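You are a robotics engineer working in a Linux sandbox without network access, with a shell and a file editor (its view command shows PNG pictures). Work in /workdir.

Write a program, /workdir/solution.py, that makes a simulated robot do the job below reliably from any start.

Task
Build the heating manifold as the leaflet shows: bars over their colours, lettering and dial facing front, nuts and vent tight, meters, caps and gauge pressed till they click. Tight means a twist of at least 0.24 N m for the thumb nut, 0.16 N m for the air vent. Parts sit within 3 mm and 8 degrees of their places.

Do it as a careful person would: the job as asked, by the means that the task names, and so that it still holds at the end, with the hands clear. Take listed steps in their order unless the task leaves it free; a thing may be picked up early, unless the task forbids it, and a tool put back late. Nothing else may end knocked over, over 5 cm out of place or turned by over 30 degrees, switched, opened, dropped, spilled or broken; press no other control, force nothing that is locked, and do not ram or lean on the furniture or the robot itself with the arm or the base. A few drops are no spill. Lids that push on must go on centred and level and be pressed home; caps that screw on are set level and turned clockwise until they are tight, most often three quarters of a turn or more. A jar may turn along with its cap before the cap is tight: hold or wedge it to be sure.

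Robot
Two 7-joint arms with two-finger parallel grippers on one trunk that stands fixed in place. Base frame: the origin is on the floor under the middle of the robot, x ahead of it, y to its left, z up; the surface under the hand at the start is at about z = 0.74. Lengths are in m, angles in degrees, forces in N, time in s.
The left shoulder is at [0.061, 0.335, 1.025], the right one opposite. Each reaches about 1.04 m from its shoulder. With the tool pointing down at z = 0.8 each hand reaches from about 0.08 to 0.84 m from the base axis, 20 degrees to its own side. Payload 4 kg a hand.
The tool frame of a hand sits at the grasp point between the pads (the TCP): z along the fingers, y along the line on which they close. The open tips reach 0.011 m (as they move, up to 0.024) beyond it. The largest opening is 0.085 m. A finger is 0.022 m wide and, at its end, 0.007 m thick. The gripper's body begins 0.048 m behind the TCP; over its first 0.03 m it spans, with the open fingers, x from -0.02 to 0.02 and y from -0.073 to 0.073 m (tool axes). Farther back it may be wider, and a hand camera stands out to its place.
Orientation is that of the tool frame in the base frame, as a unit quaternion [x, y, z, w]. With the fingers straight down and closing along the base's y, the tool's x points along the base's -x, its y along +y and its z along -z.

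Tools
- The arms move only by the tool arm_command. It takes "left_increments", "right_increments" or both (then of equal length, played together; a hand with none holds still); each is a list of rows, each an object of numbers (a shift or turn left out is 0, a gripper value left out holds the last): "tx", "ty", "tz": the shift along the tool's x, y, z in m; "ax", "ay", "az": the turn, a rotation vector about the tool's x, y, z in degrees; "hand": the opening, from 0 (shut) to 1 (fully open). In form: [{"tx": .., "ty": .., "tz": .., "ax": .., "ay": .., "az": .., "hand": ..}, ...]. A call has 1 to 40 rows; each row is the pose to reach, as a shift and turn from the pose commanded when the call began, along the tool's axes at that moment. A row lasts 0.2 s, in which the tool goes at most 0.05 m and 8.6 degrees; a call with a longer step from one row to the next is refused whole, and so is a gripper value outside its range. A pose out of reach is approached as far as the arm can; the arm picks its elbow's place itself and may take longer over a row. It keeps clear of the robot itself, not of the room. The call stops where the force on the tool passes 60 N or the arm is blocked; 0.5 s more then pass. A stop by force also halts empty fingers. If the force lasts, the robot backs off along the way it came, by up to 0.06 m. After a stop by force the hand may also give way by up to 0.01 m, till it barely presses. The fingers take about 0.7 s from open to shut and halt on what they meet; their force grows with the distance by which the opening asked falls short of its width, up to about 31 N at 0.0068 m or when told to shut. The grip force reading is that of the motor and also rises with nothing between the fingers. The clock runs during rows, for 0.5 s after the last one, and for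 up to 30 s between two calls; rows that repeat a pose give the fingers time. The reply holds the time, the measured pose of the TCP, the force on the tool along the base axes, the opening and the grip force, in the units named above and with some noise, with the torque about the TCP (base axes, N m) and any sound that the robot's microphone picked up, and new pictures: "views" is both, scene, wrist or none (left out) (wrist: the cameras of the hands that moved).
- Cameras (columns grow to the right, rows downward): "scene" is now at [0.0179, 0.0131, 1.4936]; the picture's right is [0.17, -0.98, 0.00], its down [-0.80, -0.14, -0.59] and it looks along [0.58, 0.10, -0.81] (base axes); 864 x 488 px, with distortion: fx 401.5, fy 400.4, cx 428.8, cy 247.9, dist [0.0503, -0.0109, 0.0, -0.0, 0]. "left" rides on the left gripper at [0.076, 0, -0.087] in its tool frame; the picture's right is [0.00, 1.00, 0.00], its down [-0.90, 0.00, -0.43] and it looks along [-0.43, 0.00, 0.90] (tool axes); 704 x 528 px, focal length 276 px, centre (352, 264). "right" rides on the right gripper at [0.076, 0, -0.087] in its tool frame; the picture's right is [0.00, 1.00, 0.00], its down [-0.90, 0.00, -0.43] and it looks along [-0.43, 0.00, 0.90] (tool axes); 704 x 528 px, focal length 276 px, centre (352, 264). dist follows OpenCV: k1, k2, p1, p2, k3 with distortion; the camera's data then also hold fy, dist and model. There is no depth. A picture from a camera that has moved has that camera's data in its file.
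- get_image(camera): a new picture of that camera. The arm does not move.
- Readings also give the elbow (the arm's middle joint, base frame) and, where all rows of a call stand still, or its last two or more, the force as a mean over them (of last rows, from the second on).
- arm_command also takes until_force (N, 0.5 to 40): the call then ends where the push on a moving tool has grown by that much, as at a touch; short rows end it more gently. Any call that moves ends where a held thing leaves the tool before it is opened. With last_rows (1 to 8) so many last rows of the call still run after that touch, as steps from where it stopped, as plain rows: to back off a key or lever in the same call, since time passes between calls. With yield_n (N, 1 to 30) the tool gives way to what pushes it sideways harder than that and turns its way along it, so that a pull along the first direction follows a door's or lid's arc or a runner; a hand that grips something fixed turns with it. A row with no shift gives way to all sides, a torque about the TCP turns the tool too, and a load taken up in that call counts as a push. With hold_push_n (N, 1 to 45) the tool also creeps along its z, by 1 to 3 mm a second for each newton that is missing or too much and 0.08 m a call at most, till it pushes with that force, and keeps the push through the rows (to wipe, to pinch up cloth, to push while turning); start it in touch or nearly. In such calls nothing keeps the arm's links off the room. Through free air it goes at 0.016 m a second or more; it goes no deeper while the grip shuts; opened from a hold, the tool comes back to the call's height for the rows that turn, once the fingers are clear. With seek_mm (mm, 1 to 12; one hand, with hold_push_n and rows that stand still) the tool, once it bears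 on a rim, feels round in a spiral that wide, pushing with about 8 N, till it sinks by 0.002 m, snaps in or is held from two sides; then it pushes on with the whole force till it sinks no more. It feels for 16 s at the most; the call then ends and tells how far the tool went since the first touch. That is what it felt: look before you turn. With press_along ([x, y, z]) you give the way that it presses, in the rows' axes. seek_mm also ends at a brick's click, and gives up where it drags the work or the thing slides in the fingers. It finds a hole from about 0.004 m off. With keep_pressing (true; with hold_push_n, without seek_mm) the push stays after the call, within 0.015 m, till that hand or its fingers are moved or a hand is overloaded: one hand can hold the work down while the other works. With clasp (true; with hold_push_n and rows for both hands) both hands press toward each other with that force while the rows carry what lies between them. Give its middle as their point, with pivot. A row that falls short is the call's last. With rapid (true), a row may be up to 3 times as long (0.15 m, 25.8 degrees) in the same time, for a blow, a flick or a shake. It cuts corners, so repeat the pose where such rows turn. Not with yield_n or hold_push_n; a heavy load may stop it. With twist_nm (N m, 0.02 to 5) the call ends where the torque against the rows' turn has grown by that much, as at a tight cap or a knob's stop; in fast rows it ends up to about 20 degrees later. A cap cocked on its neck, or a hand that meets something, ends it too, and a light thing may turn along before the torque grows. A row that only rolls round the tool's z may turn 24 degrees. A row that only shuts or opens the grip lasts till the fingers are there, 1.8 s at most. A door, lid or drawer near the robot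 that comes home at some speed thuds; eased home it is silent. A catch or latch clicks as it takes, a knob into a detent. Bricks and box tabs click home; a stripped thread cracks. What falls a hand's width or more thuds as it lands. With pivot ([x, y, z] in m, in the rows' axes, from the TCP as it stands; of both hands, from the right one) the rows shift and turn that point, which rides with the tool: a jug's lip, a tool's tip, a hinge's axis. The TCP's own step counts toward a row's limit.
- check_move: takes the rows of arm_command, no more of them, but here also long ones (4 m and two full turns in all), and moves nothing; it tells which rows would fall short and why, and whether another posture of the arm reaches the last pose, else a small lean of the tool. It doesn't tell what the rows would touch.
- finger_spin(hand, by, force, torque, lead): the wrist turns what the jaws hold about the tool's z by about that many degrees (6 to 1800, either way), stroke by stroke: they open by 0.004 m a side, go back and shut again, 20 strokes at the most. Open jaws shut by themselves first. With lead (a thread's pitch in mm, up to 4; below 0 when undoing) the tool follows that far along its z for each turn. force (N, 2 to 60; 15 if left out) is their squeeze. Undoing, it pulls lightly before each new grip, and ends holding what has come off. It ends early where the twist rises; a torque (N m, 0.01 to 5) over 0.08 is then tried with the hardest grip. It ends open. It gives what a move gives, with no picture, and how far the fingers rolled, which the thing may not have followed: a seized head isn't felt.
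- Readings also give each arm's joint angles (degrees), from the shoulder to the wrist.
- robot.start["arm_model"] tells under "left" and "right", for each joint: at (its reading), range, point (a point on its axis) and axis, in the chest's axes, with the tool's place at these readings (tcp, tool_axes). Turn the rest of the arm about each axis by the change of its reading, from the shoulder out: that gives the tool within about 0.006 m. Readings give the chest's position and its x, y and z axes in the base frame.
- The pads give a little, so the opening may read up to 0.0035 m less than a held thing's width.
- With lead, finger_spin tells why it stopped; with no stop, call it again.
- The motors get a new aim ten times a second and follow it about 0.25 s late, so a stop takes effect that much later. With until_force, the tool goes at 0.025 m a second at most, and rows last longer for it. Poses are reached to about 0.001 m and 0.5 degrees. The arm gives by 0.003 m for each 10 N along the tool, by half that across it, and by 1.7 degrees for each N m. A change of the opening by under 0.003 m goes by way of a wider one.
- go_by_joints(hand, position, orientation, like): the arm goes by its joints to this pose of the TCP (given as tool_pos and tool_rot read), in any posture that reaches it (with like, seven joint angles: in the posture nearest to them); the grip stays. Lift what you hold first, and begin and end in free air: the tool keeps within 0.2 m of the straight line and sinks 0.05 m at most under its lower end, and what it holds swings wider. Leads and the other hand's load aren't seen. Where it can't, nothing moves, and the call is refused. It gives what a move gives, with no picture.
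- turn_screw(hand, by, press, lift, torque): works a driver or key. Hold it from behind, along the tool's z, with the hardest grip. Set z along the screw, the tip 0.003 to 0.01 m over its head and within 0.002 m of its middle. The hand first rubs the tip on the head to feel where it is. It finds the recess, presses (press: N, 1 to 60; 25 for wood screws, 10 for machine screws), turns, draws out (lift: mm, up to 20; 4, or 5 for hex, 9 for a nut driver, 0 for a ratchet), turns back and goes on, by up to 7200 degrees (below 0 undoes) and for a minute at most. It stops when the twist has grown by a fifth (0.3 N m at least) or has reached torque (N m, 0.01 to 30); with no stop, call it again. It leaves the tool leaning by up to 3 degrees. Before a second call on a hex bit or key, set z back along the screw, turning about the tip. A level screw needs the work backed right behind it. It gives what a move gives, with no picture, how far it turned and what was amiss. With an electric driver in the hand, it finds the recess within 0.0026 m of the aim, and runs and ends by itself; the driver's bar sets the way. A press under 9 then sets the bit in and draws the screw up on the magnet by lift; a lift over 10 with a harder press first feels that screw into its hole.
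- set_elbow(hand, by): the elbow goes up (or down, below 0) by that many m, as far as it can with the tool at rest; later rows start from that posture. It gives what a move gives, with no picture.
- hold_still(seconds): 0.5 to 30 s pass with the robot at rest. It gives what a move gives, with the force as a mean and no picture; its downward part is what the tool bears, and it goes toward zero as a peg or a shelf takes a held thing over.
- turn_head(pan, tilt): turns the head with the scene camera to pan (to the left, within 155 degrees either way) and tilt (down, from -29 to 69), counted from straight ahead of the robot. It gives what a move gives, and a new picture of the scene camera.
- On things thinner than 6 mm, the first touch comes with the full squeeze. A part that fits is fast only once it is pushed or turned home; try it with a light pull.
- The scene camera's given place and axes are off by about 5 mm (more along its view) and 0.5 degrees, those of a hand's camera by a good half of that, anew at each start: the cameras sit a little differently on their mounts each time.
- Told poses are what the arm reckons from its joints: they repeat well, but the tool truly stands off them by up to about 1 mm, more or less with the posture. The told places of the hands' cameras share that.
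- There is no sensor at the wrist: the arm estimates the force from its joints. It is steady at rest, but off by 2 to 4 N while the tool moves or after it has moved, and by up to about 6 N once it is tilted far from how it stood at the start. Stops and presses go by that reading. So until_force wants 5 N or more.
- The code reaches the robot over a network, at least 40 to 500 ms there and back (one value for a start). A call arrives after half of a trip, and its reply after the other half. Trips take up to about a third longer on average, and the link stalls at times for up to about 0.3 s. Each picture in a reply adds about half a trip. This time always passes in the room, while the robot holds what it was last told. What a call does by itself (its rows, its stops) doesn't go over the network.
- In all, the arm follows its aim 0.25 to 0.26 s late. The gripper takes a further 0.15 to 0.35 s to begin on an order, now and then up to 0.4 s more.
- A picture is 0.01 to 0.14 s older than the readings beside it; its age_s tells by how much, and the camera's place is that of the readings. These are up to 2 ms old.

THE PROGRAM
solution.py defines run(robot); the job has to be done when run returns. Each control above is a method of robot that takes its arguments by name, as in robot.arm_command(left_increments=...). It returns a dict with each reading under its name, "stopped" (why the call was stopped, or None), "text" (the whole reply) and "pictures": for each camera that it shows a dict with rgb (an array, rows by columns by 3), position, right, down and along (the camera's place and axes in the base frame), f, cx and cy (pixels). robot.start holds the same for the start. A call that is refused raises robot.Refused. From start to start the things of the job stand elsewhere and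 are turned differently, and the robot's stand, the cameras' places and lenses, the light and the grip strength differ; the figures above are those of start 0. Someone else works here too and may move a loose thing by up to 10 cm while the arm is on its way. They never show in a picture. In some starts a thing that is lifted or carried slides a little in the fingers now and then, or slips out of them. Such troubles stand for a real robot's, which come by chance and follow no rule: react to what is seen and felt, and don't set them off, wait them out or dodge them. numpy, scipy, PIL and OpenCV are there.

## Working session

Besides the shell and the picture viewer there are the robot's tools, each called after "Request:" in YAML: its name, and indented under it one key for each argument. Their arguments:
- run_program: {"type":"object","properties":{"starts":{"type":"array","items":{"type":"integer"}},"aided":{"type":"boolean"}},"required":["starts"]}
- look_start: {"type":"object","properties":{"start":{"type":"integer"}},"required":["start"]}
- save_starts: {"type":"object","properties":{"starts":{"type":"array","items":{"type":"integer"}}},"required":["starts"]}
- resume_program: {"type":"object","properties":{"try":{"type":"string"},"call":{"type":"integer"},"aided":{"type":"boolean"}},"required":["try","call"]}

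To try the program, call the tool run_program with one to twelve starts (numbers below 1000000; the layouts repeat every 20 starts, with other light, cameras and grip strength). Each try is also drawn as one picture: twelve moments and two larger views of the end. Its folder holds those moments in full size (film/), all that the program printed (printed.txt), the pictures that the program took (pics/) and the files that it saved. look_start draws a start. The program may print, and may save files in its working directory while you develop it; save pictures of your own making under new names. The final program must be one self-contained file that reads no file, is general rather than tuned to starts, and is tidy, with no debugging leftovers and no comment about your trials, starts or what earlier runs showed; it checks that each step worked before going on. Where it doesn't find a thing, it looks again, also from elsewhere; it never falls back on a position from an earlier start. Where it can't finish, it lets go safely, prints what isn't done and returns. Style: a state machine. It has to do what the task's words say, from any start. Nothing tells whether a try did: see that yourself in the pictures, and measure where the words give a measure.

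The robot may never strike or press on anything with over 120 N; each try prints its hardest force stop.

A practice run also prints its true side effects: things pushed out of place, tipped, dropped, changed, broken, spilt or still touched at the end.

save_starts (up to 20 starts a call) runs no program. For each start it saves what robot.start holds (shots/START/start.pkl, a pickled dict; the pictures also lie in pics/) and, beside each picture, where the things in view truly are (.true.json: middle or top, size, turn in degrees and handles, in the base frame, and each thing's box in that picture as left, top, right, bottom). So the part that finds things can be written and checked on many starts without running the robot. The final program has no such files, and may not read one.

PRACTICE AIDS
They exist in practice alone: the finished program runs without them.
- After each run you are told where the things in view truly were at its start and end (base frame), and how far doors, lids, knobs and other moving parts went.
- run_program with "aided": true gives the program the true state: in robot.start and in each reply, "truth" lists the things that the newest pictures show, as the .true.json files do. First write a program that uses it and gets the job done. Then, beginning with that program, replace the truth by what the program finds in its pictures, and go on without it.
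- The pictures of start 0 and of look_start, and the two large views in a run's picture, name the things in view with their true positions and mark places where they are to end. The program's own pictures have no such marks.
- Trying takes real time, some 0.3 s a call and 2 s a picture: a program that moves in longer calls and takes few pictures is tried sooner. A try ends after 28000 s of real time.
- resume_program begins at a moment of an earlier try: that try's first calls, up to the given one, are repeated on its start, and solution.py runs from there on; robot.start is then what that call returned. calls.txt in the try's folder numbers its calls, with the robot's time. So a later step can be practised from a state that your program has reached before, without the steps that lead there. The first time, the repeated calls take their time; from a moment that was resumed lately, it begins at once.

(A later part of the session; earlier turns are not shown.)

View /tmp/a.png

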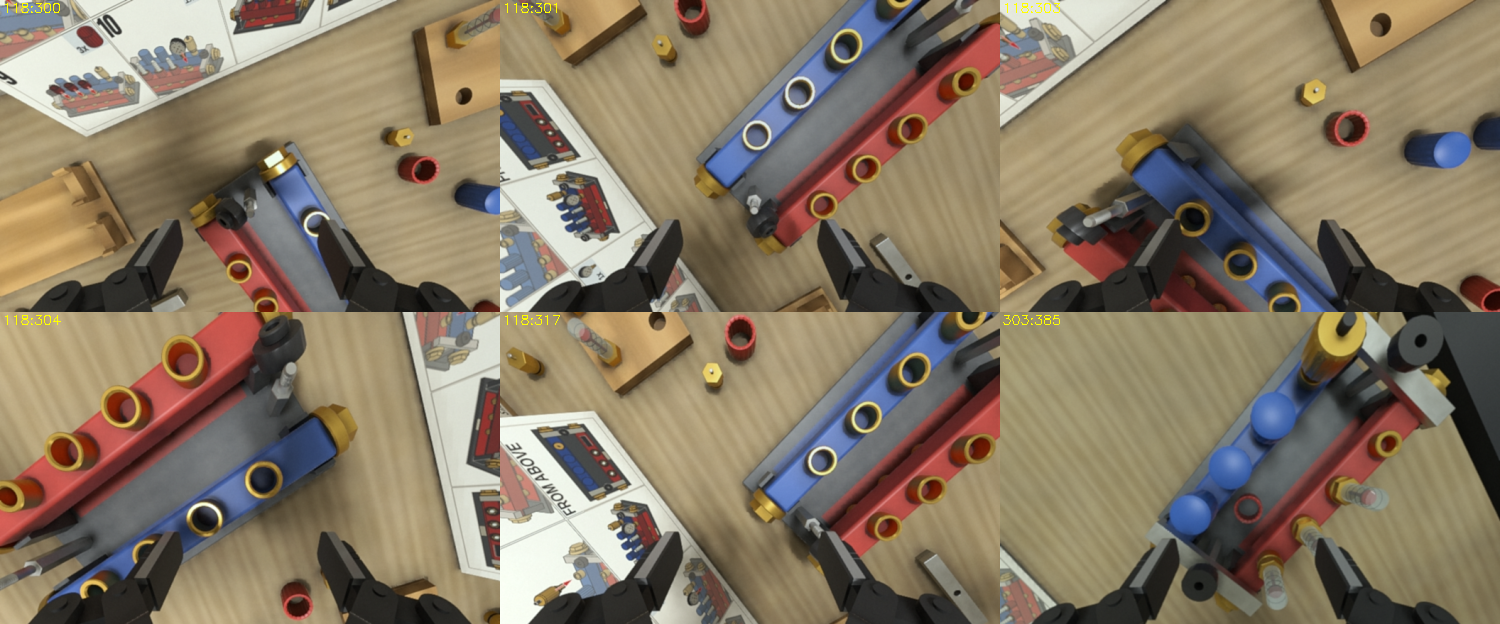

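```bash
cd /workdir; ls; wc -l src/*; cat src/a_geom.py src/b_parts.py
```

```text
dev
pics
runs
shots
solution.py
src
src_v1
src_v2
start0
   183 src/a_geom.py
   254 src/b_parts.py
   292 src/c_vision.py
   258 src/d_bench.py
   192 src/e_arm.py
   199 src/f_plan.py
   581 src/g_machine.py
  1959 total
import contextlib
import copy
import itertools
from dataclasses import dataclass, replace
from functools import lru_cache

import cv2
import numpy as np
from scipy.spatial.transform import Rotation

# ----------------------------------------------------------------------------
# Poses. Lengths are in mm and angles in degrees; a pose is a 4 x 4 matrix.
# ----------------------------------------------------------------------------

inv = np.linalg.inv
norm = np.linalg.norm


def pose(x=0.0, y=0.0, z=0.0, yaw=0.0, pitch=0.0, roll=0.0):
    a, b, c = np.radians([yaw, pitch, roll])
    ca, sa, cb, sb, cc, sc = np.cos(a), np.sin(a), np.cos(b), np.sin(b), np.cos(c), np.sin(c)
    return np.array([[ca * cb, ca * sb * sc - sa * cc, ca * sb * cc + sa * sc, x],
                     [sa * cb, sa * sb * sc + ca * cc, sa * sb * cc - ca * sc, y],
                     [-sb, cb * sc, cb * cc, z],
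                     [0.0, 0.0, 0.0, 1.0]])


def frame(matrix, position):
    result = np.eye(4)
    result[:3, :3] = matrix
    result[:3, 3] = position
    return result


def carry(place, points):
    return np.asarray(points, float) @ place[:3, :3].T + place[:3, 3]


def raised(place, height):
    return pose(z=height) @ place


def tool_pose(x, y, z, yaw, lean=0.0, roll=0.0):
    """Fingers down; at yaw 0 the hand camera is on the robot's side, and a lean points the fingers away from it."""
    return pose(x, y, z, yaw, -lean, roll) @ pose(pitch=180)


def wrap(angle):
    return (angle + 180.0) % 360.0 - 180.0


def heading(vector):
    return np.degrees(np.arctan2(vector[1], vector[0]))


def yaw_of(place):
    return heading(place[:2, 1]) - 90.0


def tilt_of(place):
    return np.degrees(np.arccos(np.clip(place[2, 2], -1.0, 1.0)))


def alike(a, b, distance, angle):
    step = inv(a) @ b
    return norm(step[:3, 3]) < distance and np.trace(step) > 2 + 2 * np.cos(np.radians(angle))


def apart(a, b):
    """Level distance between two poses."""
    return norm(a[:2, 3] - b[:2, 3])


# ----------------------------------------------------------------------------
# Shapes: unions of convex prisms, for edge matching, hiding and clearance.
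# ----------------------------------------------------------------------------

def circle(radius, x=0.0, y=0.0, sides=24, first=0.0):
    angles = np.radians(first + np.arange(sides) * 360.0 / sides)
    return np.c_[x + radius * np.cos(angles), y + radius * np.sin(angles)]


def hexagon(across, x=0.0, y=0.0, first=0.0):
    return circle(across / np.sqrt(3.0), x, y, 6, first)


def rectangle(length, width, x=0.0, y=0.0):
    return np.array([[-1, -1], [1, -1], [1, 1], [-1, 1]]) * [length / 2, width / 2] + [x, y]


ALONG_X = frame([[0, 0, 1], [1, 0, 0], [0, 1, 0]], 0)   # outline in (y, z), drawn along x
ALONG_Y = frame([[1, 0, 0], [0, 0, -1], [0, 1, 0]], 0)  # outline in (x, z), drawn along -y


class Prism:
    """An outline drawn from `low` to `high`, with further outlines `on` its top and `under` it."""

    def __init__(self, outline, low, high, on=(), under=(), place=np.eye(4), step=2.5):
        outline = cv2.convexHull(np.float32(outline))[:, 0].astype(float)
        count = len(outline)
        sides = np.roll(outline, -1, 0) - outline
        normals = np.c_[sides[:, 1], -sides[:, 0], np.zeros(count)] / norm(sides, axis=1)[:, None]
        offsets = np.r_[(normals[:, :2] * outline).sum(1), high, -low]
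        self.normals = np.r_[normals, [[0, 0, 1], [0, 0, -1]]] @ place[:3, :3].T
        self.offsets = offsets + self.normals @ place[:3, 3]
        self.corners = carry(place, [(*p, z) for p in outline for z in (low, high)])
        top, bottom = count, count + 1
        lines = []
        for i, (a, b) in enumerate(zip(outline, np.roll(outline, -1, 0))):
            lines += [((*a, high), (*b, high), i, top, True), ((*a, low), (*b, low), i, bottom, True),
                      ((*a, low), (*a, high), i, (i - 1) % count, count <= 6)]
        for marks, z, face in ((on, high, top), (under, low, bottom)):
            lines += [((*a, z), (*b, z), face, face, True) for mark in marks for a, b in zip(mark, np.roll(mark, -1, 0))]
        points, tangents, faces, creases = [], [], [], []
        for a, b, one, other, crease in lines:
            run = np.subtract(b, a)
            pieces = max(1, round(norm(run) / step))
            points.append(a + run * ((np.arange(pieces) + 0.5) / pieces)[:, None])
            tangents += [run / norm(run)] * pieces
            faces += [(one, other)] * pieces
            creases += [crease] * pieces
        self.points = carry(place, np.vstack(points))
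        self.tangents = np.array(tangents) @ place[:3, :3].T
        self.faces, self.creases = np.array(faces), np.array(creases)

    def moved(self, place):
        other = copy.copy(self)
        other.normals = self.normals @ place[:3, :3].T
        other.offsets = self.offsets + other.normals @ place[:3, 3]
        other.corners, other.points = carry(place, self.corners), carry(place, self.points)
        other.tangents = self.tangents @ place[:3, :3].T
        return other


class Shape:
    """`drawn` prisms give edges to match; `plain` ones only hide things and take up room."""

    def __init__(self, drawn, plain=()):
        self.drawn, self.plain = list(drawn), list(plain)
        self.prisms = prisms = self.drawn + self.plain
        self.normals = np.vstack([p.normals for p in prisms])
        self.offsets = np.concatenate([p.offsets for p in prisms])
        self.firsts = np.cumsum([0] + [len(p.offsets) for p in prisms[:-1]])
        self.corners = np.vstack([p.corners for p in prisms])
        self.skin = np.vstack([self.corners] + [p.points for p in prisms])
        self.radius = norm(self.corners, axis=1).max()
        if self.drawn:
            self.points, self.tangents, self.faces, self.creases = map(np.concatenate, zip(
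                *((p.points, p.tangents, p.faces + first, p.creases) for p, first in zip(self.drawn, self.firsts))))

    def moved(self, place):
        return Shape([p.moved(place) for p in self.drawn], [p.moved(place) for p in self.plain])

    def __add__(self, other):
        return Shape(self.drawn + other.drawn, self.plain + other.plain)

    def facing(self, eyes, which=slice(None)):
        """Which edge points lie on a contour, or on a crease that is turned toward each eye."""
        front = eyes @ self.normals.T > self.offsets
        one, other = front[..., self.faces[which, 0]], front[..., self.faces[which, 1]]
        return (one ^ other) | (one & other & self.creases[which])

    def edges(self, eye):
        """Points and directions of the edges that show from `eye`."""
        shown = self.facing(eye)
        points, tangents = self.points[shown], self.tangents[shown]
        free = self.entry(eye, points, -0.15) == 1
        return points[free], tangents[free]

    def entry(self, eye, points, margin):
        """The share of the way from `eye` to each point at which the shape, grown by `margin`, is met; else 1."""
        slope = (points - eye) @ self.normals.T
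        slope[slope == 0] = 1e-9
        share = (self.offsets + margin - self.normals @ eye) / slope
        enter = np.maximum.reduceat(np.where(slope < 0, share, 0.0), self.firsts, 1)
        leave = np.minimum.reduceat(np.where(slope > 0, share, 1.0), self.firsts, 1)
        return np.where(np.maximum(enter, 0.0) < np.minimum(leave, 1.0), enter, 1.0).min(1)

    def gap(self, points):
        """A lower bound of each point's distance from the shape; below 0 inside."""
        return np.maximum.reduceat(points @ self.normals.T - self.offsets, self.firsts, 1).min(1)


# ----------------------------------------------------------------------------
# The gripper and its grips
# ----------------------------------------------------------------------------

FULL_OPENING = 85
INSET = 4.0              # a part is pinched this far from the finger tips
ALL_ROUND, ACROSS = range(0, 360, 15), (0, 180)
LEANS = (0, 10, -10, 20, -20, 30, -30)


def gripper_tip(width):
    """How far the finger tips reach beyond the TCP at this opening."""
    return np.sqrt(57.15 ** 2 - (width / 2 - 5.4) ** 2) - 32.9


@lru_cache(maxsize=None)
def gripper_shape(width, whole=True):
    """The fingers and the palm; the whole of it includes the wrist and the camera."""
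    tip, y = gripper_tip(width), width / 2
    prisms = [Prism(rectangle(40, 80), -100, -47, step=12)]
    if whole:
        prisms += [Prism(circle(42, sides=8), -360, -97, step=30), Prism(rectangle(36, 32, 82), -120, -81, step=12),
                   Prism(rectangle(70, 110, 45), -220, -128, step=30)]
    for side in (1, -1):
        for half, outline in ((11, [(y, tip), (y + 7, tip), (y + 7, tip - 38), (y, tip - 38)]),
                              (8, [(y + 7, tip - 6), (y + 13, tip - 6), (y + 13, tip - 42), (y + 7, tip - 42)]),
                              (14, [(y, tip - 37), (y + 14, tip - 38), (y + 31, tip - 45), (69, tip - 100), (y, -70)]),
                              (19.5, [(y + 1, tip - 44), (y + 12, tip - 44), (22, -85), (6, -85)])):
            prisms.append(Prism(np.array(outline) * [side, 1], -half, half, place=ALONG_X, step=8))
    return Shape([], prisms)


@dataclass(eq=False)
class Grip:
    place: np.ndarray       # the tool in the part's frame
    width: float            # of the part between the fingers
    opening: int            # of the fingers on their way in and out
    cost: float

    def pinch(self):
        """The middle between the pads' ends, in the tool's frame."""
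        return pose(z=gripper_tip(self.width) - INSET)


def grips(width, tip, yaws=ALL_ROUND, leans=LEANS, offsets=(0,), best_lean=0, slack=13):
    """Grips at offsets along a part's x, with the finger tips `tip` above its underside."""
    result = []
    for x, yaw, lean in itertools.product(offsets, yaws, leans):
        slant = np.radians(abs(lean))
        pinch = tool_pose(x, 0, tip + 11 * np.sin(slant) + INSET * np.cos(slant), yaw, lean)
        result.append(Grip(pinch @ pose(z=INSET - gripper_tip(width)), width, round(width + slack),
                           0.06 * (abs(lean) - best_lean) ** 2 + abs(x)))
    return result


# ----------------------------------------------------------------------------
# The kit and its surroundings. A thing's origin is the middle of its underside.
# ----------------------------------------------------------------------------

BENCH_Z = 740.0
ROW_Y = 45.0             # the bars lie this far before and behind the bracket's middle
STUD_X = 125.0
PORT_X = (-78.0, -28.0, 22.0, 76.0)
CRADLE_Z = 42.0          # the bars' underside above the bench
STAND_Z = 28.0           # the same on their stand
RACK_Z = 5.0             # floor of the rack's holes
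RACK_HOLES = [(x, y) for y in (32, -32) for x in (-90, -30, 30, 90)]


@dataclass(eq=False)
class Kind:
    """A sort of thing, in one of the ways in which it can rest."""
    name: str
    shape: Shape
    paint: list                     # colours, each with points that show it
    repeat: int = 0                 # it looks the same after this turn; 0 for a round thing
    grips: list = ()
    signs: list = ()                # the faces that tell its sides apart
    part: "Kind" = None             # the same thing upright
    righting: "Way" = None          # how to turn it toward that
    rest: np.ndarray = None         # the pose of the upright thing in this kind's frame
    twin: tuple = None              # the kind and the pose that give the same outline the other way round

    def __post_init__(self):
        self.part = self.part or self


@dataclass(eq=False)
class Sign:
    """A face at z = 0 of `place`, and how light its middle is beside its rim or, with no rim, beside the bench."""
    place: np.ndarray
    rim: float
    least: float = -np.inf
    most: float = np.inf


@dataclass(eq=False)
class Way:
    """Held by one of `grips` and let go at `release` from a spot, a part comes to rest there as `result`."""
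    grips: list
    release: np.ndarray
    result: Kind


def dots(xs, ys, zs):
    return np.array(list(itertools.product(xs, ys, zs)), float)


def hoops(radius, *heights):
    return np.array([(x, y, z) for z in heights for x, y in circle(radius, sides=8)])


def bracket_kind():
    stripes = [rectangle(220.3, 40.3, 0, side * ROW_Y) for side in (1, -1)]
    prisms = [Prism(rectangle(298.5, 162.8), 2.5, 12, stripes, step=4)]
    for x in (STUD_X, -STUD_X):
        prisms += [Prism(circle(3.8, x, sides=12), 67.5, 97.7), Prism(hexagon(13.8, x, first=30), 12, 67.5)]
        for y in (ROW_Y, -ROW_Y):
            outlines = [rectangle(45.8, 28, y, 26)]
            post = np.array([(16.5, 12), (22.9, 12), (22.9, 60), (19.9, 60), (16.5, 50)])
            outlines += [post * [side, 1] + [y, 0] for side in (1, -1)]
            prisms += [Prism(outline, x - 8.9, x + 8.9, place=ALONG_X, step=4) for outline in outlines]
    along = np.linspace(-106, 106, 8)
    around = np.r_[dots(along, (-88, 88), [6]), dots((-157, 157), (-75, 75), (0, 6))]
    paint = [("blue", dots(along, (29, 61), [12])), ("red", dots(along, (-29, -61), [12])),
             ("grey", np.r_[dots(along, (-20, 20), [12]), dots((-144, -115, 115, 144), (-76, -45, 45, 76), [12])]),
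             ("bench", around)]
    return Kind("bracket", Shape(prisms), paint, 360)


def bar_kind(colour):
    prisms = [Prism(rectangle(272, 31.2), 0, 30.8, step=5)]
    for x, (outer, inner) in zip(PORT_X, [(12.9, 9.25)] * 3 + [(11.25, 6.8)]):
        prisms.append(Prism(circle(outer, x), 30.8, 43.3, [circle(inner, x)]))
    for side in (1, -1):
        prisms.append(Prism(circle(20, 0, 15.8, 16), *sorted((side * 136, side * 145.4)), place=ALONG_X, step=6))
    shape = Shape(prisms, [Prism(rectangle(312, 26), 3, 28, step=8), Prism(rectangle(116, 16, -28), -20, 0, step=8)])
    paint = [(colour, dots((-130, -115, -100, -53, -3, 49, 100, 115, 130), (-11, 11), (6, 26))),
             ("brass", np.r_[dots((-145, 145), (-9, 9), [20]), dots(PORT_X[:3], (-11, 11), [41])])]
    return Kind(colour + " bar", shape, paint, 360, grips(32, 8, ACROSS))


def leaflet_kind():
    """The leaflet, from the middle of its foot, with the boxes and the walls that it stands among."""
    board = Prism([(0, 0), (150, 260), (150, 0)], -212, 212, place=ALONG_Y, step=12)
    room = [Prism(rectangle(200, 1400, 180), 0, 62, step=200), Prism(rectangle(100, 1400, 210), 0, 900, step=200),
            Prism(rectangle(1400, 100, -400, 675), 0, 900, step=200)]
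    across = np.linspace(-205, 205, 20)
    paint = [("grey", dots([3], across, [5])), ("bench", dots([-7], across, [0])),
             ("grey", dots([3], (-207, -200, -190, 190, 200, 207), [5])), ("bench", dots((4, 14, 24), (-222, 222), [0]))]
    return Kind("leaflet", Shape([board], room), paint)


def rack_kind():
    shape = Shape([Prism(rectangle(240, 110), 0, 17, [circle(9.5, *hole) for hole in RACK_HOLES[4:7]], step=4)])
    top = dots((-113, -60, 0, 60, 113), (-48, -10, 10, 48), [17])
    around = np.r_[dots((-130, 130), (-40, 0, 40), [8]), dots((-100, -50, 0, 50), (-65, 70), [8])]
    return Kind("rack", shape, [("wood", top), ("bench", around)], 180)


def strap_kind():
    shape = Shape([Prism(rectangle(135, 20), 5.7, 15.7, [circle(4.8)], [circle(4.8)], step=4),
                   *(Prism(rectangle(5.5, 20, x), 0, 5.7) for x in (-64.75, 64.75))])
    paint = [("grey", dots((-66, -63, -45, -20, 20, 45, 63, 66), (-7, 7), (8, 14))),
             ("bench", np.r_[dots((-78, -74, 74, 78), (-4, 4), [10]), dots((-50, 50), (-22, 22), [10])])]
    return Kind("strap", shape, paint, 180, grips(20, 3, ACROSS, offsets=(0, 25, -25, 45, -45)))


BRACKET, LEAFLET, RACK, STRAP = bracket_kind(), leaflet_kind(), rack_kind(), strap_kind()
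RED_BAR, BLUE_BAR = bar_kind("red"), bar_kind("blue")
LEAFLET_STEPS = Shape([], [Prism(rectangle(10, 424, x - 5), 0, x * 260 / 150, step=200) for x in range(10, 151, 10)]
                      + LEAFLET.shape.plain[:1])
STAND = Kind("stand", Shape([], [Prism(rectangle(270, 72), 0, 3, step=8),
                                 *(Prism(rectangle(16, width, x, y), 0, top, step=8) for x in (117, -117)
                                   for width, y, top in ((46, 0, STAND_Z), (4, 21, 36), (4, -21, 36)))]), [])
NUT = Kind("thumb nut", Shape([Prism(circle(8.5, sides=16), 0, 5.8, under=[circle(4.26, sides=12)]),
                               Prism(circle(15.5), 5.8, 17.7, [circle(4.26, sides=12)])]),
           [("black", hoops(12, 8, 15))], 0, grips(31, 4))
INSERT = Kind("insert", Shape([Prism(circle(8.55, sides=16), 0, 12.7), Prism(hexagon(20), 12.7, 24, step=1.5)],
                              [Prism(circle(1.7, sides=6), 24, 30)]),
              [("brass", hoops(6.5, 4, 14, 22))], 60, grips(20, 14.5, range(30, 390, 60)))
CAP = Kind("cap", Shape([Prism(circle(16.8), 0, 36.5, under=[circle(13.1)])]),
           [("blue", hoops(13, 5, 20, 34))], 0, grips(33.6, 16),
           [Sign(pose(pitch=180), 14.5, most=0.78), Sign(pose(z=37), 14.5, least=0.78)])
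COLLAR = Kind("collar", Shape([Prism(circle(16.8), 0, 24, [circle(13.1)], [circle(13.1)])]),
              [("red", hoops(15, 6, 14, 22))], 0, grips(33.6, 8))
METER = Kind("meter", Shape([Prism(circle(8.55, sides=16), 0, 12), Prism(hexagon(22), 12, 22, step=1.5),
                             Prism(circle(8, sides=16), 22, 60)]),
             [("glass", hoops(5, 36, 46, 56)), ("brass", hoops(9, 17))], 60, grips(16, 23.5))
VENT = Kind("air vent", Shape([Prism(circle(6.3, sides=12), 0, 12), Prism(circle(14), 21, 55),
                               Prism(circle(3.6, sides=12), 55, 63.5)], [Prism(circle(10, sides=12), 12, 21)]),
            [("brass", hoops(11, 25, 38, 51))], 0, grips(31, 31))
GAUGE = Kind("gauge", Shape([Prism(circle(6.3, sides=12), 0, 12), Prism(circle(8, sides=12), 12, 26),
                             Prism(circle(22.8, 0, 48), -11, 11, place=ALONG_Y)]),
             [("black", dots((-13, 0, 13), (-7, 7), (36, 48, 60))), ("brass", hoops(4, 3, 20))], 360, grips(22, 38, ACROSS),
             [Sign(pose(0, -11, 48, roll=90), 0, least=0.95), Sign(pose(0, 11, 48, roll=-90), 0, most=0.95)])
SCATTERED = (STRAP, NUT, INSERT, CAP, COLLAR)
RACKED = [(kind, pose(*hole, RACK_Z, 30 * (kind is METER)))
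          for kind, hole in zip((METER, METER, METER, GAUGE, VENT), RACK_HOLES[:4] + RACK_HOLES[7:])]


def fallen(kind, name, rest, repeat, plain_grips, righting=None):
    """The kind as it is when its upright frame lies at `rest`."""
    paint = [(colour, carry(rest, points)) for colour, points in kind.paint]
    signs = [replace(sign, place=rest @ sign.place) for sign in kind.signs]
    return Kind(f"{kind.name} {name}", kind.shape.moved(rest), paint, repeat, plain_grips, signs, kind, righting, rest)


def turning_grips(width, tip, turn=90, offsets=(0,)):
    """Grips that lean toward -x, so that a part can be turned by this angle with that side going up."""
    leans = [lean for lean in (0, 15, 30, 45, 60) if turn - lean <= 65]
    return [grip for yaw, side in ((0, 1), (180, -1))
            for grip in grips(width, tip, [yaw], side * np.array(leans), offsets, best_lean=turn / 2)]


def lying(kind, width, axis, waist, tilt=90, spin=0, name="on its side"):
    """A part whose top has tipped toward -x; `axis` is the height of the point `waist` above its foot."""
    rest = pose(z=axis, pitch=-tilt) @ pose(z=-waist, yaw=spin)
    tip, length = max(2.0, axis - 12), kind.shape.corners[:, 2].max()
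    across = grips(width, tip, ACROSS) + grips(width, tip, ACROSS, offsets=(6, -6), slack=7)
    aslant = [replace(grip, cost=grip.cost + 20) for grip in grips(width, tip, (25, 155, 205, 335), slack=20)]
    along = grips(length, tip, (90, 270), offsets=[waist - length / 2], best_lean=-10) if abs(tilt - 90) < 10 else []
    return fallen(kind, name, rest, 360, across + aslant + along, Way(turning_grips(width, tip, tilt), inv(rest), kind))


def upturned(side, width, axis, waist, tip, tilt=180):
    """A part on its head. It is righted by way of its `side`."""
    rest, level = pose(z=axis, pitch=-tilt) @ pose(z=-waist), tilt == 180
    return fallen(side.part, "upside down", rest, 0 if level else 360, grips(width, tip, ALL_ROUND if level else ACROSS),
                  Way(turning_grips(width, tip, tilt - 90), side.rest @ inv(rest), side))


LYING_CAP, LYING_NUT, LYING_INSERT = lying(CAP, 33.6, 16.8, 20), lying(NUT, 31, 15.5, 12), lying(INSERT, 21.5, 10, 18)
UPTURNED_CAP = upturned(LYING_CAP, 33.6, 17, 20, 9)
DIAL_UP = lying(GAUGE, 45.5, 11, 48, spin=90, name="on its back")
DIAL_DOWN = lying(GAUGE, 45.5, 11, 48, spin=-90, name="on its face")
DIAL_RIGHT = lying(GAUGE, 22, 22.8, 48, 69.5, name="on its rim")
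DIAL_LEFT = lying(GAUGE, 22, 22.8, 48, 69.5, 180, "on its other rim")
SIDEWAYS_STRAP = fallen(
    STRAP, "on its side", pose(0, -10.7, 10, roll=-90), 360, grips(10, 6, ACROSS, offsets=(0, 30, -30)),
    Way(grips(10, 12, ACROSS, [0], (0, 30, -30), slack=7), pose(0, 10, 0, roll=54) @ pose(0, 10.7), STRAP))
SIDEWAYS_STRAP.paint[0] = "grey", SIDEWAYS_STRAP.paint[0][1] * [1, 1, 0] + [0, 0, 19]   # its faces mirror the bench
LYING_CAP.twin, GAUGE.twin = (LYING_CAP, pose(3.5, yaw=180)), (GAUGE, pose(yaw=180))
for one, other in ((CAP, UPTURNED_CAP), (DIAL_UP, DIAL_DOWN), (DIAL_RIGHT, DIAL_LEFT)):
    one.twin, other.twin = (other, pose()), (one, pose())
FALLEN = [
    LYING_CAP, UPTURNED_CAP, lying(COLLAR, 33.6, 16.8, 14), lying(METER, 16, 9.7, 38, 94), lying(VENT, 31, 15, 38),
    LYING_NUT, upturned(LYING_NUT, 31, 5.7, 12, 2), lying(NUT, 31, 14.6, 12, 41, name="askew"),
    LYING_INSERT, upturned(LYING_INSERT, 21.5, 10.7, 18, 2, 144), DIAL_UP, DIAL_DOWN, DIAL_RIGHT, DIAL_LEFT, SIDEWAYS_STRAP,
    fallen(STRAP, "upside down", pose(z=15.7, pitch=180), 180, STRAP.grips,
           Way(turning_grips(20, 1.5, 110, [-48]), pose(-44, 0, 65.5, pitch=110) @ pose(z=-5), STRAP)),
]
```

```bash
cd /workdir; cat src/c_vision.py
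```

```text
# ----------------------------------------------------------------------------
# Pictures: finding things by their colours and fitting shapes to their edges
# ----------------------------------------------------------------------------

def camera_place(picture):
    axes = Rotation.from_matrix(np.array([picture["right"], picture["down"], picture["along"]]).T)
    return frame(axes.as_matrix(), 1000 * np.array(picture["position"]))


class View:
    """A picture, the place of its camera, and the shapes that stand in the way, each with its pose."""

    def __init__(self, picture, place, blockers=(), bench_tint=None):
        self.place, self.blockers = place, list(blockers)
        self.focal = np.array([picture["f"], picture.get("fy", picture["f"])])
        self.centre = np.array([picture["cx"], picture["cy"]]) - 0.5
        self.dist = np.array(picture.get("dist", np.zeros(5)), float)
        rgb = np.float32(picture["rgb"])
        self.size = np.array(rgb.shape[1::-1])
        self.lab = cv2.GaussianBlur(cv2.cvtColor(rgb / 255, cv2.COLOR_RGB2Lab), (0, 0), 0.6)
        logs = np.log(cv2.GaussianBlur(rgb, (0, 0), 0.7) + 4)
        tints = logs[..., ::2] - logs[..., 1:2]
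        if bench_tint is None:
            pixels, shown = self.sees(carry(inv(place), dots(range(280, 700, 10), range(-500, 500, 10), [BENCH_Z])))
            bench_tint = np.median(self.read(tints, pixels[shown]), 0)
        self.bench_tint = bench_tint
        red, blue = np.moveaxis(tints - bench_tint, 2, 0)
        self.colours = {"bench": (abs(red) < 0.07) & (abs(blue) < 0.11),
                        "wood": (red > 0.06) & (red < 0.35) & (blue < 0.0),
                        "grey": (red < 0.03) & (red > -0.3) & (blue > 0.11) & (blue < 0.5),
                        "glass": (red < 0.2) & (blue > 0.06) & (blue < 0.5),
                        "blue": (blue > 0.5) | (red < -0.3) & (blue > 0.3),
                        "red": (red > 0.3) & (blue > -0.2),
                        "brass": blue < -0.25}
        self.light = self.lab[..., 0] / np.median(self.lab[..., 0][self.colours["bench"]])
        self.colours["black"] = self.colours["grey"] | self.colours["bench"] & (self.light < 0.45)

    def read(self, image, pixels):
        columns, rows = np.moveaxis(np.clip(np.rint(pixels), 0, self.size - 1).astype(int), -1, 0)
        return image[rows, columns]

    def pixels(self, points):
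        """Pixels of points given in the camera's frame."""
        flat = points[..., :2] / np.maximum(points[..., 2:], 1.0)
        if self.dist.any():
            r2 = np.minimum((flat ** 2).sum(-1, keepdims=True), 4.0)
            flat = flat * (1 + r2 * (self.dist[0] + r2 * (self.dist[1] + r2 * self.dist[4])))
        return self.centre + self.focal * flat

    def project(self, points):
        return self.pixels(carry(inv(self.place), points))

    def scale(self, place):
        """Pixels to the mm at this pose."""
        return self.focal[0] / norm(place[:3, 3] - self.place[:3, 3])

    def sees(self, points, blockers=()):
        """Pixels of points given in the camera's frame, and which of them are in plain sight."""
        pixels = self.pixels(points)
        shown = (points[:, 2] > 10) & (pixels > 3).all(1) & (pixels < self.size - 4).all(1)
        for shape, place in self.blockers + list(blockers):
            relative = inv(place) @ self.place
            shown[shown] = shape.entry(relative[:3, 3], carry(relative, points[shown]), 1.0) == 1
        return pixels, shown

    def cover(self, shapes, grown=0):
        """The pixels that the shapes cover, grown by so many pixels."""
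        mask = np.zeros(self.size[::-1], np.uint8)
        for shape, place in shapes:
            for prism in shape.prisms:
                corners = carry(inv(self.place) @ place, prism.corners)
                if corners[:, 2].min() > 5:
                    cv2.fillConvexPoly(mask, cv2.convexHull(np.int32(np.rint(self.pixels(corners)))), 1)
        return cv2.dilate(mask, cv2.getStructuringElement(cv2.MORPH_ELLIPSE, (2 * grown + 1,) * 2)) > 0

    def clear(self, shapes=()):
        """The pixels that neither the hands nor these shapes cover."""
        mask = ~self.cover(self.blockers, 4) & ~self.cover(shapes, 2)
        mask[[0, -1]] = mask[:, [0, -1]] = False
        return mask

    def outline(self, shape, relative, blockers=()):
        """The visible edge points of a shape at `relative` to the camera, their pixels and normals."""
        points, tangents = shape.edges(inv(relative)[:3, 3])
        pixels, shown = self.sees(carry(relative, points), blockers)
        points, tangents, pixels = points[shown], tangents[shown], pixels[shown]
        run = self.pixels(carry(relative, points + 0.5 * tangents)) - pixels
        return points, pixels, run[:, ::-1] * [1, -1] / np.maximum(norm(run, axis=1), 1e-9)[:, None]

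    def nearest_edges(self, pixels, normals, reach):
        """How far along each normal the picture has an edge, and how clear it is (0 to 1)."""
        steps = np.arange(-reach - 1, reach + 1.01, 0.5)
        spots = np.float32(pixels[:, None] + steps[None, :, None] * normals[:, None])
        profile = cv2.remap(self.lab, spots, None, cv2.INTER_LINEAR, borderMode=cv2.BORDER_REPLICATE)
        slope = norm(profile[:, 2:] - profile[:, :-2], axis=2)
        middle, steps = slope[:, 1:-1], steps[2:-2]
        peak = (middle >= slope[:, :-2]) & (middle >= slope[:, 2:])
        best = np.argmax(peak * middle * np.exp(-(steps / reach) ** 2), 1)
        rows = np.arange(len(best))
        a, b, c = slope[rows, best], slope[rows, best + 1], slope[rows, best + 2]
        offsets = steps[best] + 0.25 * (a - c) / np.minimum(a - 2 * b + c, -1e-6)
        return np.clip(offsets, -reach, reach), peak[rows, best] * b * b / (b * b + 9)


def align(shape, terms, spread, farthest, blockers=()):
    """Fit unknowns x so that the shape's edges lie on those of the pictures, up to `farthest` pixels off.

    Each term is a view and a function of x that gives the shape's pose in its camera's frame.
    Returns x and the share of the edges that found a match.
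    """
    x, weights = np.zeros(len(spread)), 1 / np.maximum(spread, 1e-4) ** 2
    for reach in [*farthest * 0.75 ** np.arange(np.log(1.7 / farthest) / np.log(0.75)), 1.5, 1.5]:
        slopes, offsets, clear = [], [], []
        for view, relative in terms:
            points, pixels, normals = view.outline(shape, relative(x), blockers)
            if len(points):
                offset, clearness = view.nearest_edges(pixels, normals, reach)
                shifts = [view.pixels(carry(relative(x + 0.01 * unit), points)) - pixels for unit in np.eye(len(x))]
                slopes.append((np.array(shifts) * normals).sum(2).T / 0.01)
                offsets.append(offset)
                clear.append(clearness)
        if sum(map(len, offsets)) < 12:
            return x, 0.0
        trust = np.concatenate([each * min(1, 50 / len(each)) for each in clear])
        slopes, offsets, clear = np.vstack(slopes), np.concatenate(offsets), np.concatenate(clear)
        step = np.zeros(len(x))
        for _ in range(6):
            weighted = slopes.T * (trust / (1 + ((offsets - slopes @ step) / (0.3 * reach)) ** 2))
            step = np.linalg.solve(weighted @ slopes + np.diag(weights), weighted @ offsets - weights * x)
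        x = x + step
    return x, np.mean(clear * (np.abs(offsets - slopes @ step) < 1.2))


def fit(views, shape, place, spread, reach, blockers=()):
    """The pose within about `reach` of `place` at which the shape matches best, and how well.

    `spread` tells how unsure x, y, z, yaw, pitch and roll are, in the shape's own axes.
    """
    terms = [(view, lambda x, start=inv(view.place) @ place: start @ pose(*x)) for view in views]
    x, quality = align(shape, terms, spread, max(4.0, reach * views[0].scale(place)), blockers)
    return place @ pose(*x), quality


def best_fit(views, shape, places, *arguments):
    return max((fit(views, shape, place, *arguments) for place in places), key=lambda result: result[1])


def colour_share(sights, colour, points):
    """For each row of points, the share that has this colour; a sight is a view and its clear pixels."""
    seen = hits = 0
    for view, clear in sights:
        pixels = view.project(points)
        shown = view.read(clear, pixels)
        seen, hits = seen + shown.sum(-1), hits + (shown & view.read(view.colours[colour], pixels)).sum(-1)
    return hits / np.maximum(seen, 0.6 * points.shape[-2])


def candidates(sights, kind, rests, spots, least):
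    """The best poses of a kind by its colours, trying each resting pose at each spot."""
    rows = []
    for number, rest in enumerate(rests):
        paint = [(colour, carry(rest, points)) for colour, points in kind.paint]
        chosen = spots[colour_share(sights, paint[0][0], spots[:, None] + paint[0][1][::5]) > least / 2]
        scores = np.mean([colour_share(sights, colour, chosen[:, None] + points) for colour, points in paint], 0)
        rows.append(np.c_[scores, np.full(len(scores), number), chosen + rest[:3, 3]][scores >= least])
    rows, places = np.vstack(rows), []
    while len(rows) and len(places) < 12:
        best = rows[np.argmax(rows[:, 0])]
        distances = norm(rows[:, 2:] - best[2:], axis=1)
        as_good = rows[(distances < 14) & (rows[:, 0] > best[0] - 0.02)]
        number = as_good[np.argmin(norm(as_good[:, 2:] - as_good[:, 2:].mean(0), axis=1)), 1]
        places.append(frame(rests[int(number)][:3, :3], as_good[as_good[:, 1] == number, 2:].mean(0)))
        rows = rows[distances > 0.7 * kind.shape.radius]
    return places


def sense(view, kind, place):
    """How well the sides that face the camera look as they should, from -1 to 1; 0 if none does."""
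    votes = []
    for sign in kind.signs:
        face = inv(view.place) @ place @ sign.place
        facing = -face[:3, 2] @ face[:3, 3] / norm(face[:3, 3])
        pixels, shown = view.sees(carry(face, np.r_[hoops(4, 0), hoops(8, 0), hoops(sign.rim, 0)]))
        light = view.read(view.light, pixels)
        ratio = np.median(light[:16]) / (np.median(light[16:]) if sign.rim else 1)
        if facing > 0.15 and shown.mean() > 0.8:
            votes.append(min(1, (facing - 0.15) / 0.3) * np.clip(min(ratio - sign.least, sign.most - ratio) / 0.15, -1, 1))
    return np.mean(votes) if votes else 0.0


def stands_out(view, clear, kind, place):
    """How well the kind at this pose matches a patch of its colour with bare bench around it (0 to 1)."""
    scale = view.scale(place)
    inner, outer = (view.cover([(kind.shape, place)], int(grown)) for grown in (1.5 + scale, 3 + 3.5 * scale))
    ring = outer & ~inner
    bare = (ring & clear & view.colours["bench"]).sum() / max((ring & clear).sum(), 0.5 * ring.sum(), 1)
    colour, points = kind.paint[0]
    points = carry(place, points)[None]
    own, bench = (colour_share([(view, clear)], each, points)[0] for each in (colour, "bench"))
    return min(bare, (own + max(own, 1 - bench)) / 2)


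class Scan:
    """A view made ready for rating many poses at once: how far off the known shapes are, and how its edges run."""

    def __init__(self, view, shapes):
        self.view, self.depth = view, np.full(view.size[::-1] // 2, 1000.0)
        for shape, place in view.blockers + shapes:
            rows, columns = np.nonzero(view.cover([(shape, place)], 2)[::2, ::2])
            ends = 1000 * np.c_[(2 * np.c_[columns, rows] - view.centre) / view.focal, np.ones(len(rows))]
            relative = inv(place) @ view.place
            depths = 1000 * shape.entry(relative[:3, 3], carry(relative, ends), 0.5)
            self.depth[rows, columns] = np.minimum(self.depth[rows, columns], depths)
        self.depth = cv2.resize(self.depth, view.size, interpolation=cv2.INTER_NEAREST)
        self.depth[[0, -1]] = self.depth[:, [0, -1]] = 0
        down, right = np.gradient(view.lab, axis=(0, 1))
        squares = ((down - 1j * right) ** 2).sum(2)
        squares /= abs(squares) + 4
        self.grain = np.dstack([squares.real, squares.imag])    # the edges' direction, at twice its angle

    def sees(self, points):
        pixels = self.view.pixels(points)
        return pixels, points[..., 2] < self.view.read(self.depth, pixels)

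    def colours(self, kind, places):
        """For each pose, the share of the kind's paint that is in sight, and the share that looks as it should."""
        relative, seen, hits = inv(self.view.place) @ places, 0, 0
        paint = [(colour, points[::len(points) // 12 + 1]) for colour, points in kind.paint if colour != "bench"]
        for colour, points in paint:
            pixels, shown = self.sees(points @ relative[:, :3, :3].transpose(0, 2, 1) + relative[:, None, :3, 3])
            seen, hits = seen + shown.mean(1), hits + (shown & self.view.read(self.view.colours[colour], pixels)).mean(1)
        return np.array([seen, hits]) / len(paint)

    def edges(self, shape, places, blur):
        """The same for the shape's edges, which may be off by about `blur` pixels."""
        relative, some = inv(self.view.place) @ places, slice(None, None, len(shape.points) // 250 + 1)
        turns, shifts = relative[:, :3, :3], relative[:, :3, 3]
        owners, numbers = np.nonzero(shape.facing(-np.einsum("kij,ki->kj", turns, shifts), some))
        points, runs = (np.einsum("kij,kj->ki", turns[owners], each[some][numbers]) for each in (shape.points, shape.tangents))
        pixels, shown = self.sees(points + shifts[owners])
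        runs = self.view.pixels(points + shifts[owners] + runs) - pixels
        angles = 2 * np.arctan2(runs[:, 1], runs[:, 0])
        grain = self.view.read(cv2.GaussianBlur(self.grain, (0, 0), blur), pixels) * np.hypot(1, 0.6 * blur)
        hits = np.clip(grain[:, 0] * np.cos(angles) + grain[:, 1] * np.sin(angles), -0.2, 1)
        return np.array([np.bincount(owners, each, len(places)) for each in (shown, shown * hits)]) / np.bincount(owners)


def scattered(random, count, shift, turn):
    """Random poses with these spreads of position and of yaw, pitch and roll."""
    places = np.tile(np.eye(4), (count, 1, 1))
    places[:, :3, :3] = Rotation.from_euler("ZYX", random.normal(0, turn, (count, 3)), degrees=True).as_matrix()
    places[:, :3, 3] = random.normal(0, shift, (count, 3))
    return places


def hunt(scans, kind, spots):
    """The poses of any tilt at which a kind may lie, by random trials from the spots that close in on the best."""
    def share(ratings):
        seen, hits = np.sum(ratings, 0)
        return hits / np.maximum(seen, 1.5)

    def rate(places, blur=0):
        places = places @ inv(middle)
        colours = share([scan.colours(kind, places) for scan in scans])
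        return colours + (2 * share([scan.edges(kind.shape, places, blur) for scan in scans]) if blur else 0)

    random, low, high = np.random.default_rng(0), kind.shape.corners.min(0), kind.shape.corners.max(0)
    middle, size = pose(*(low + high) / 2), high - low
    swing = 120 / np.maximum(np.roll(size, 1), np.roll(size, -1))[::-1]
    places = scattered(random, len(spots), 0, (999, 12, 999) if size[0] > 100 else 999)
    places[:, :3, 3] = spots
    scores = rate(places)
    rounds = [(400, 2.5, 3), (250, 2, 3), (150, 2, 2), (100, 1.5, 2), (60, 1, 1.4), (40, 1, 1), (30, 0.6, 1)]
    if size[0] > 200:
        rounds = [(2000, 12, 0), (1500, 9, 0), (1000, 6, 0), (700, 4, 3)] + rounds
    else:
        places = places[scores > min(0.6, np.quantile(scores, 0.998))][:20000]
        scores = rate(places, 3)
    for count, step, blur in rounds:
        places = places[np.argsort(-scores)[:count]]
        changes = scattered(random, 16 * len(places), step, step * swing).reshape(-1, 16, 4, 4)
        changes[:, 0] = np.eye(4)
        trials = places[:, None] @ changes
        rated = rate(trials.reshape(-1, 4, 4), blur).reshape(-1, 16)
        places, scores = trials[np.arange(len(trials)), rated.argmax(1)], rated.max(1)
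    distinct = []
    for place in places[np.argsort(-scores)]:
        if len(distinct) < 4 and not any(norm((place - other)[:3, 3]) < 8 and tilt_of(inv(other) @ place) < 37
                                         for other in distinct):
            distinct.append(place)
    return [[place @ flip @ inv(middle) for flip in (pose(), pose(pitch=180), pose(yaw=180))] for place in distinct]
```

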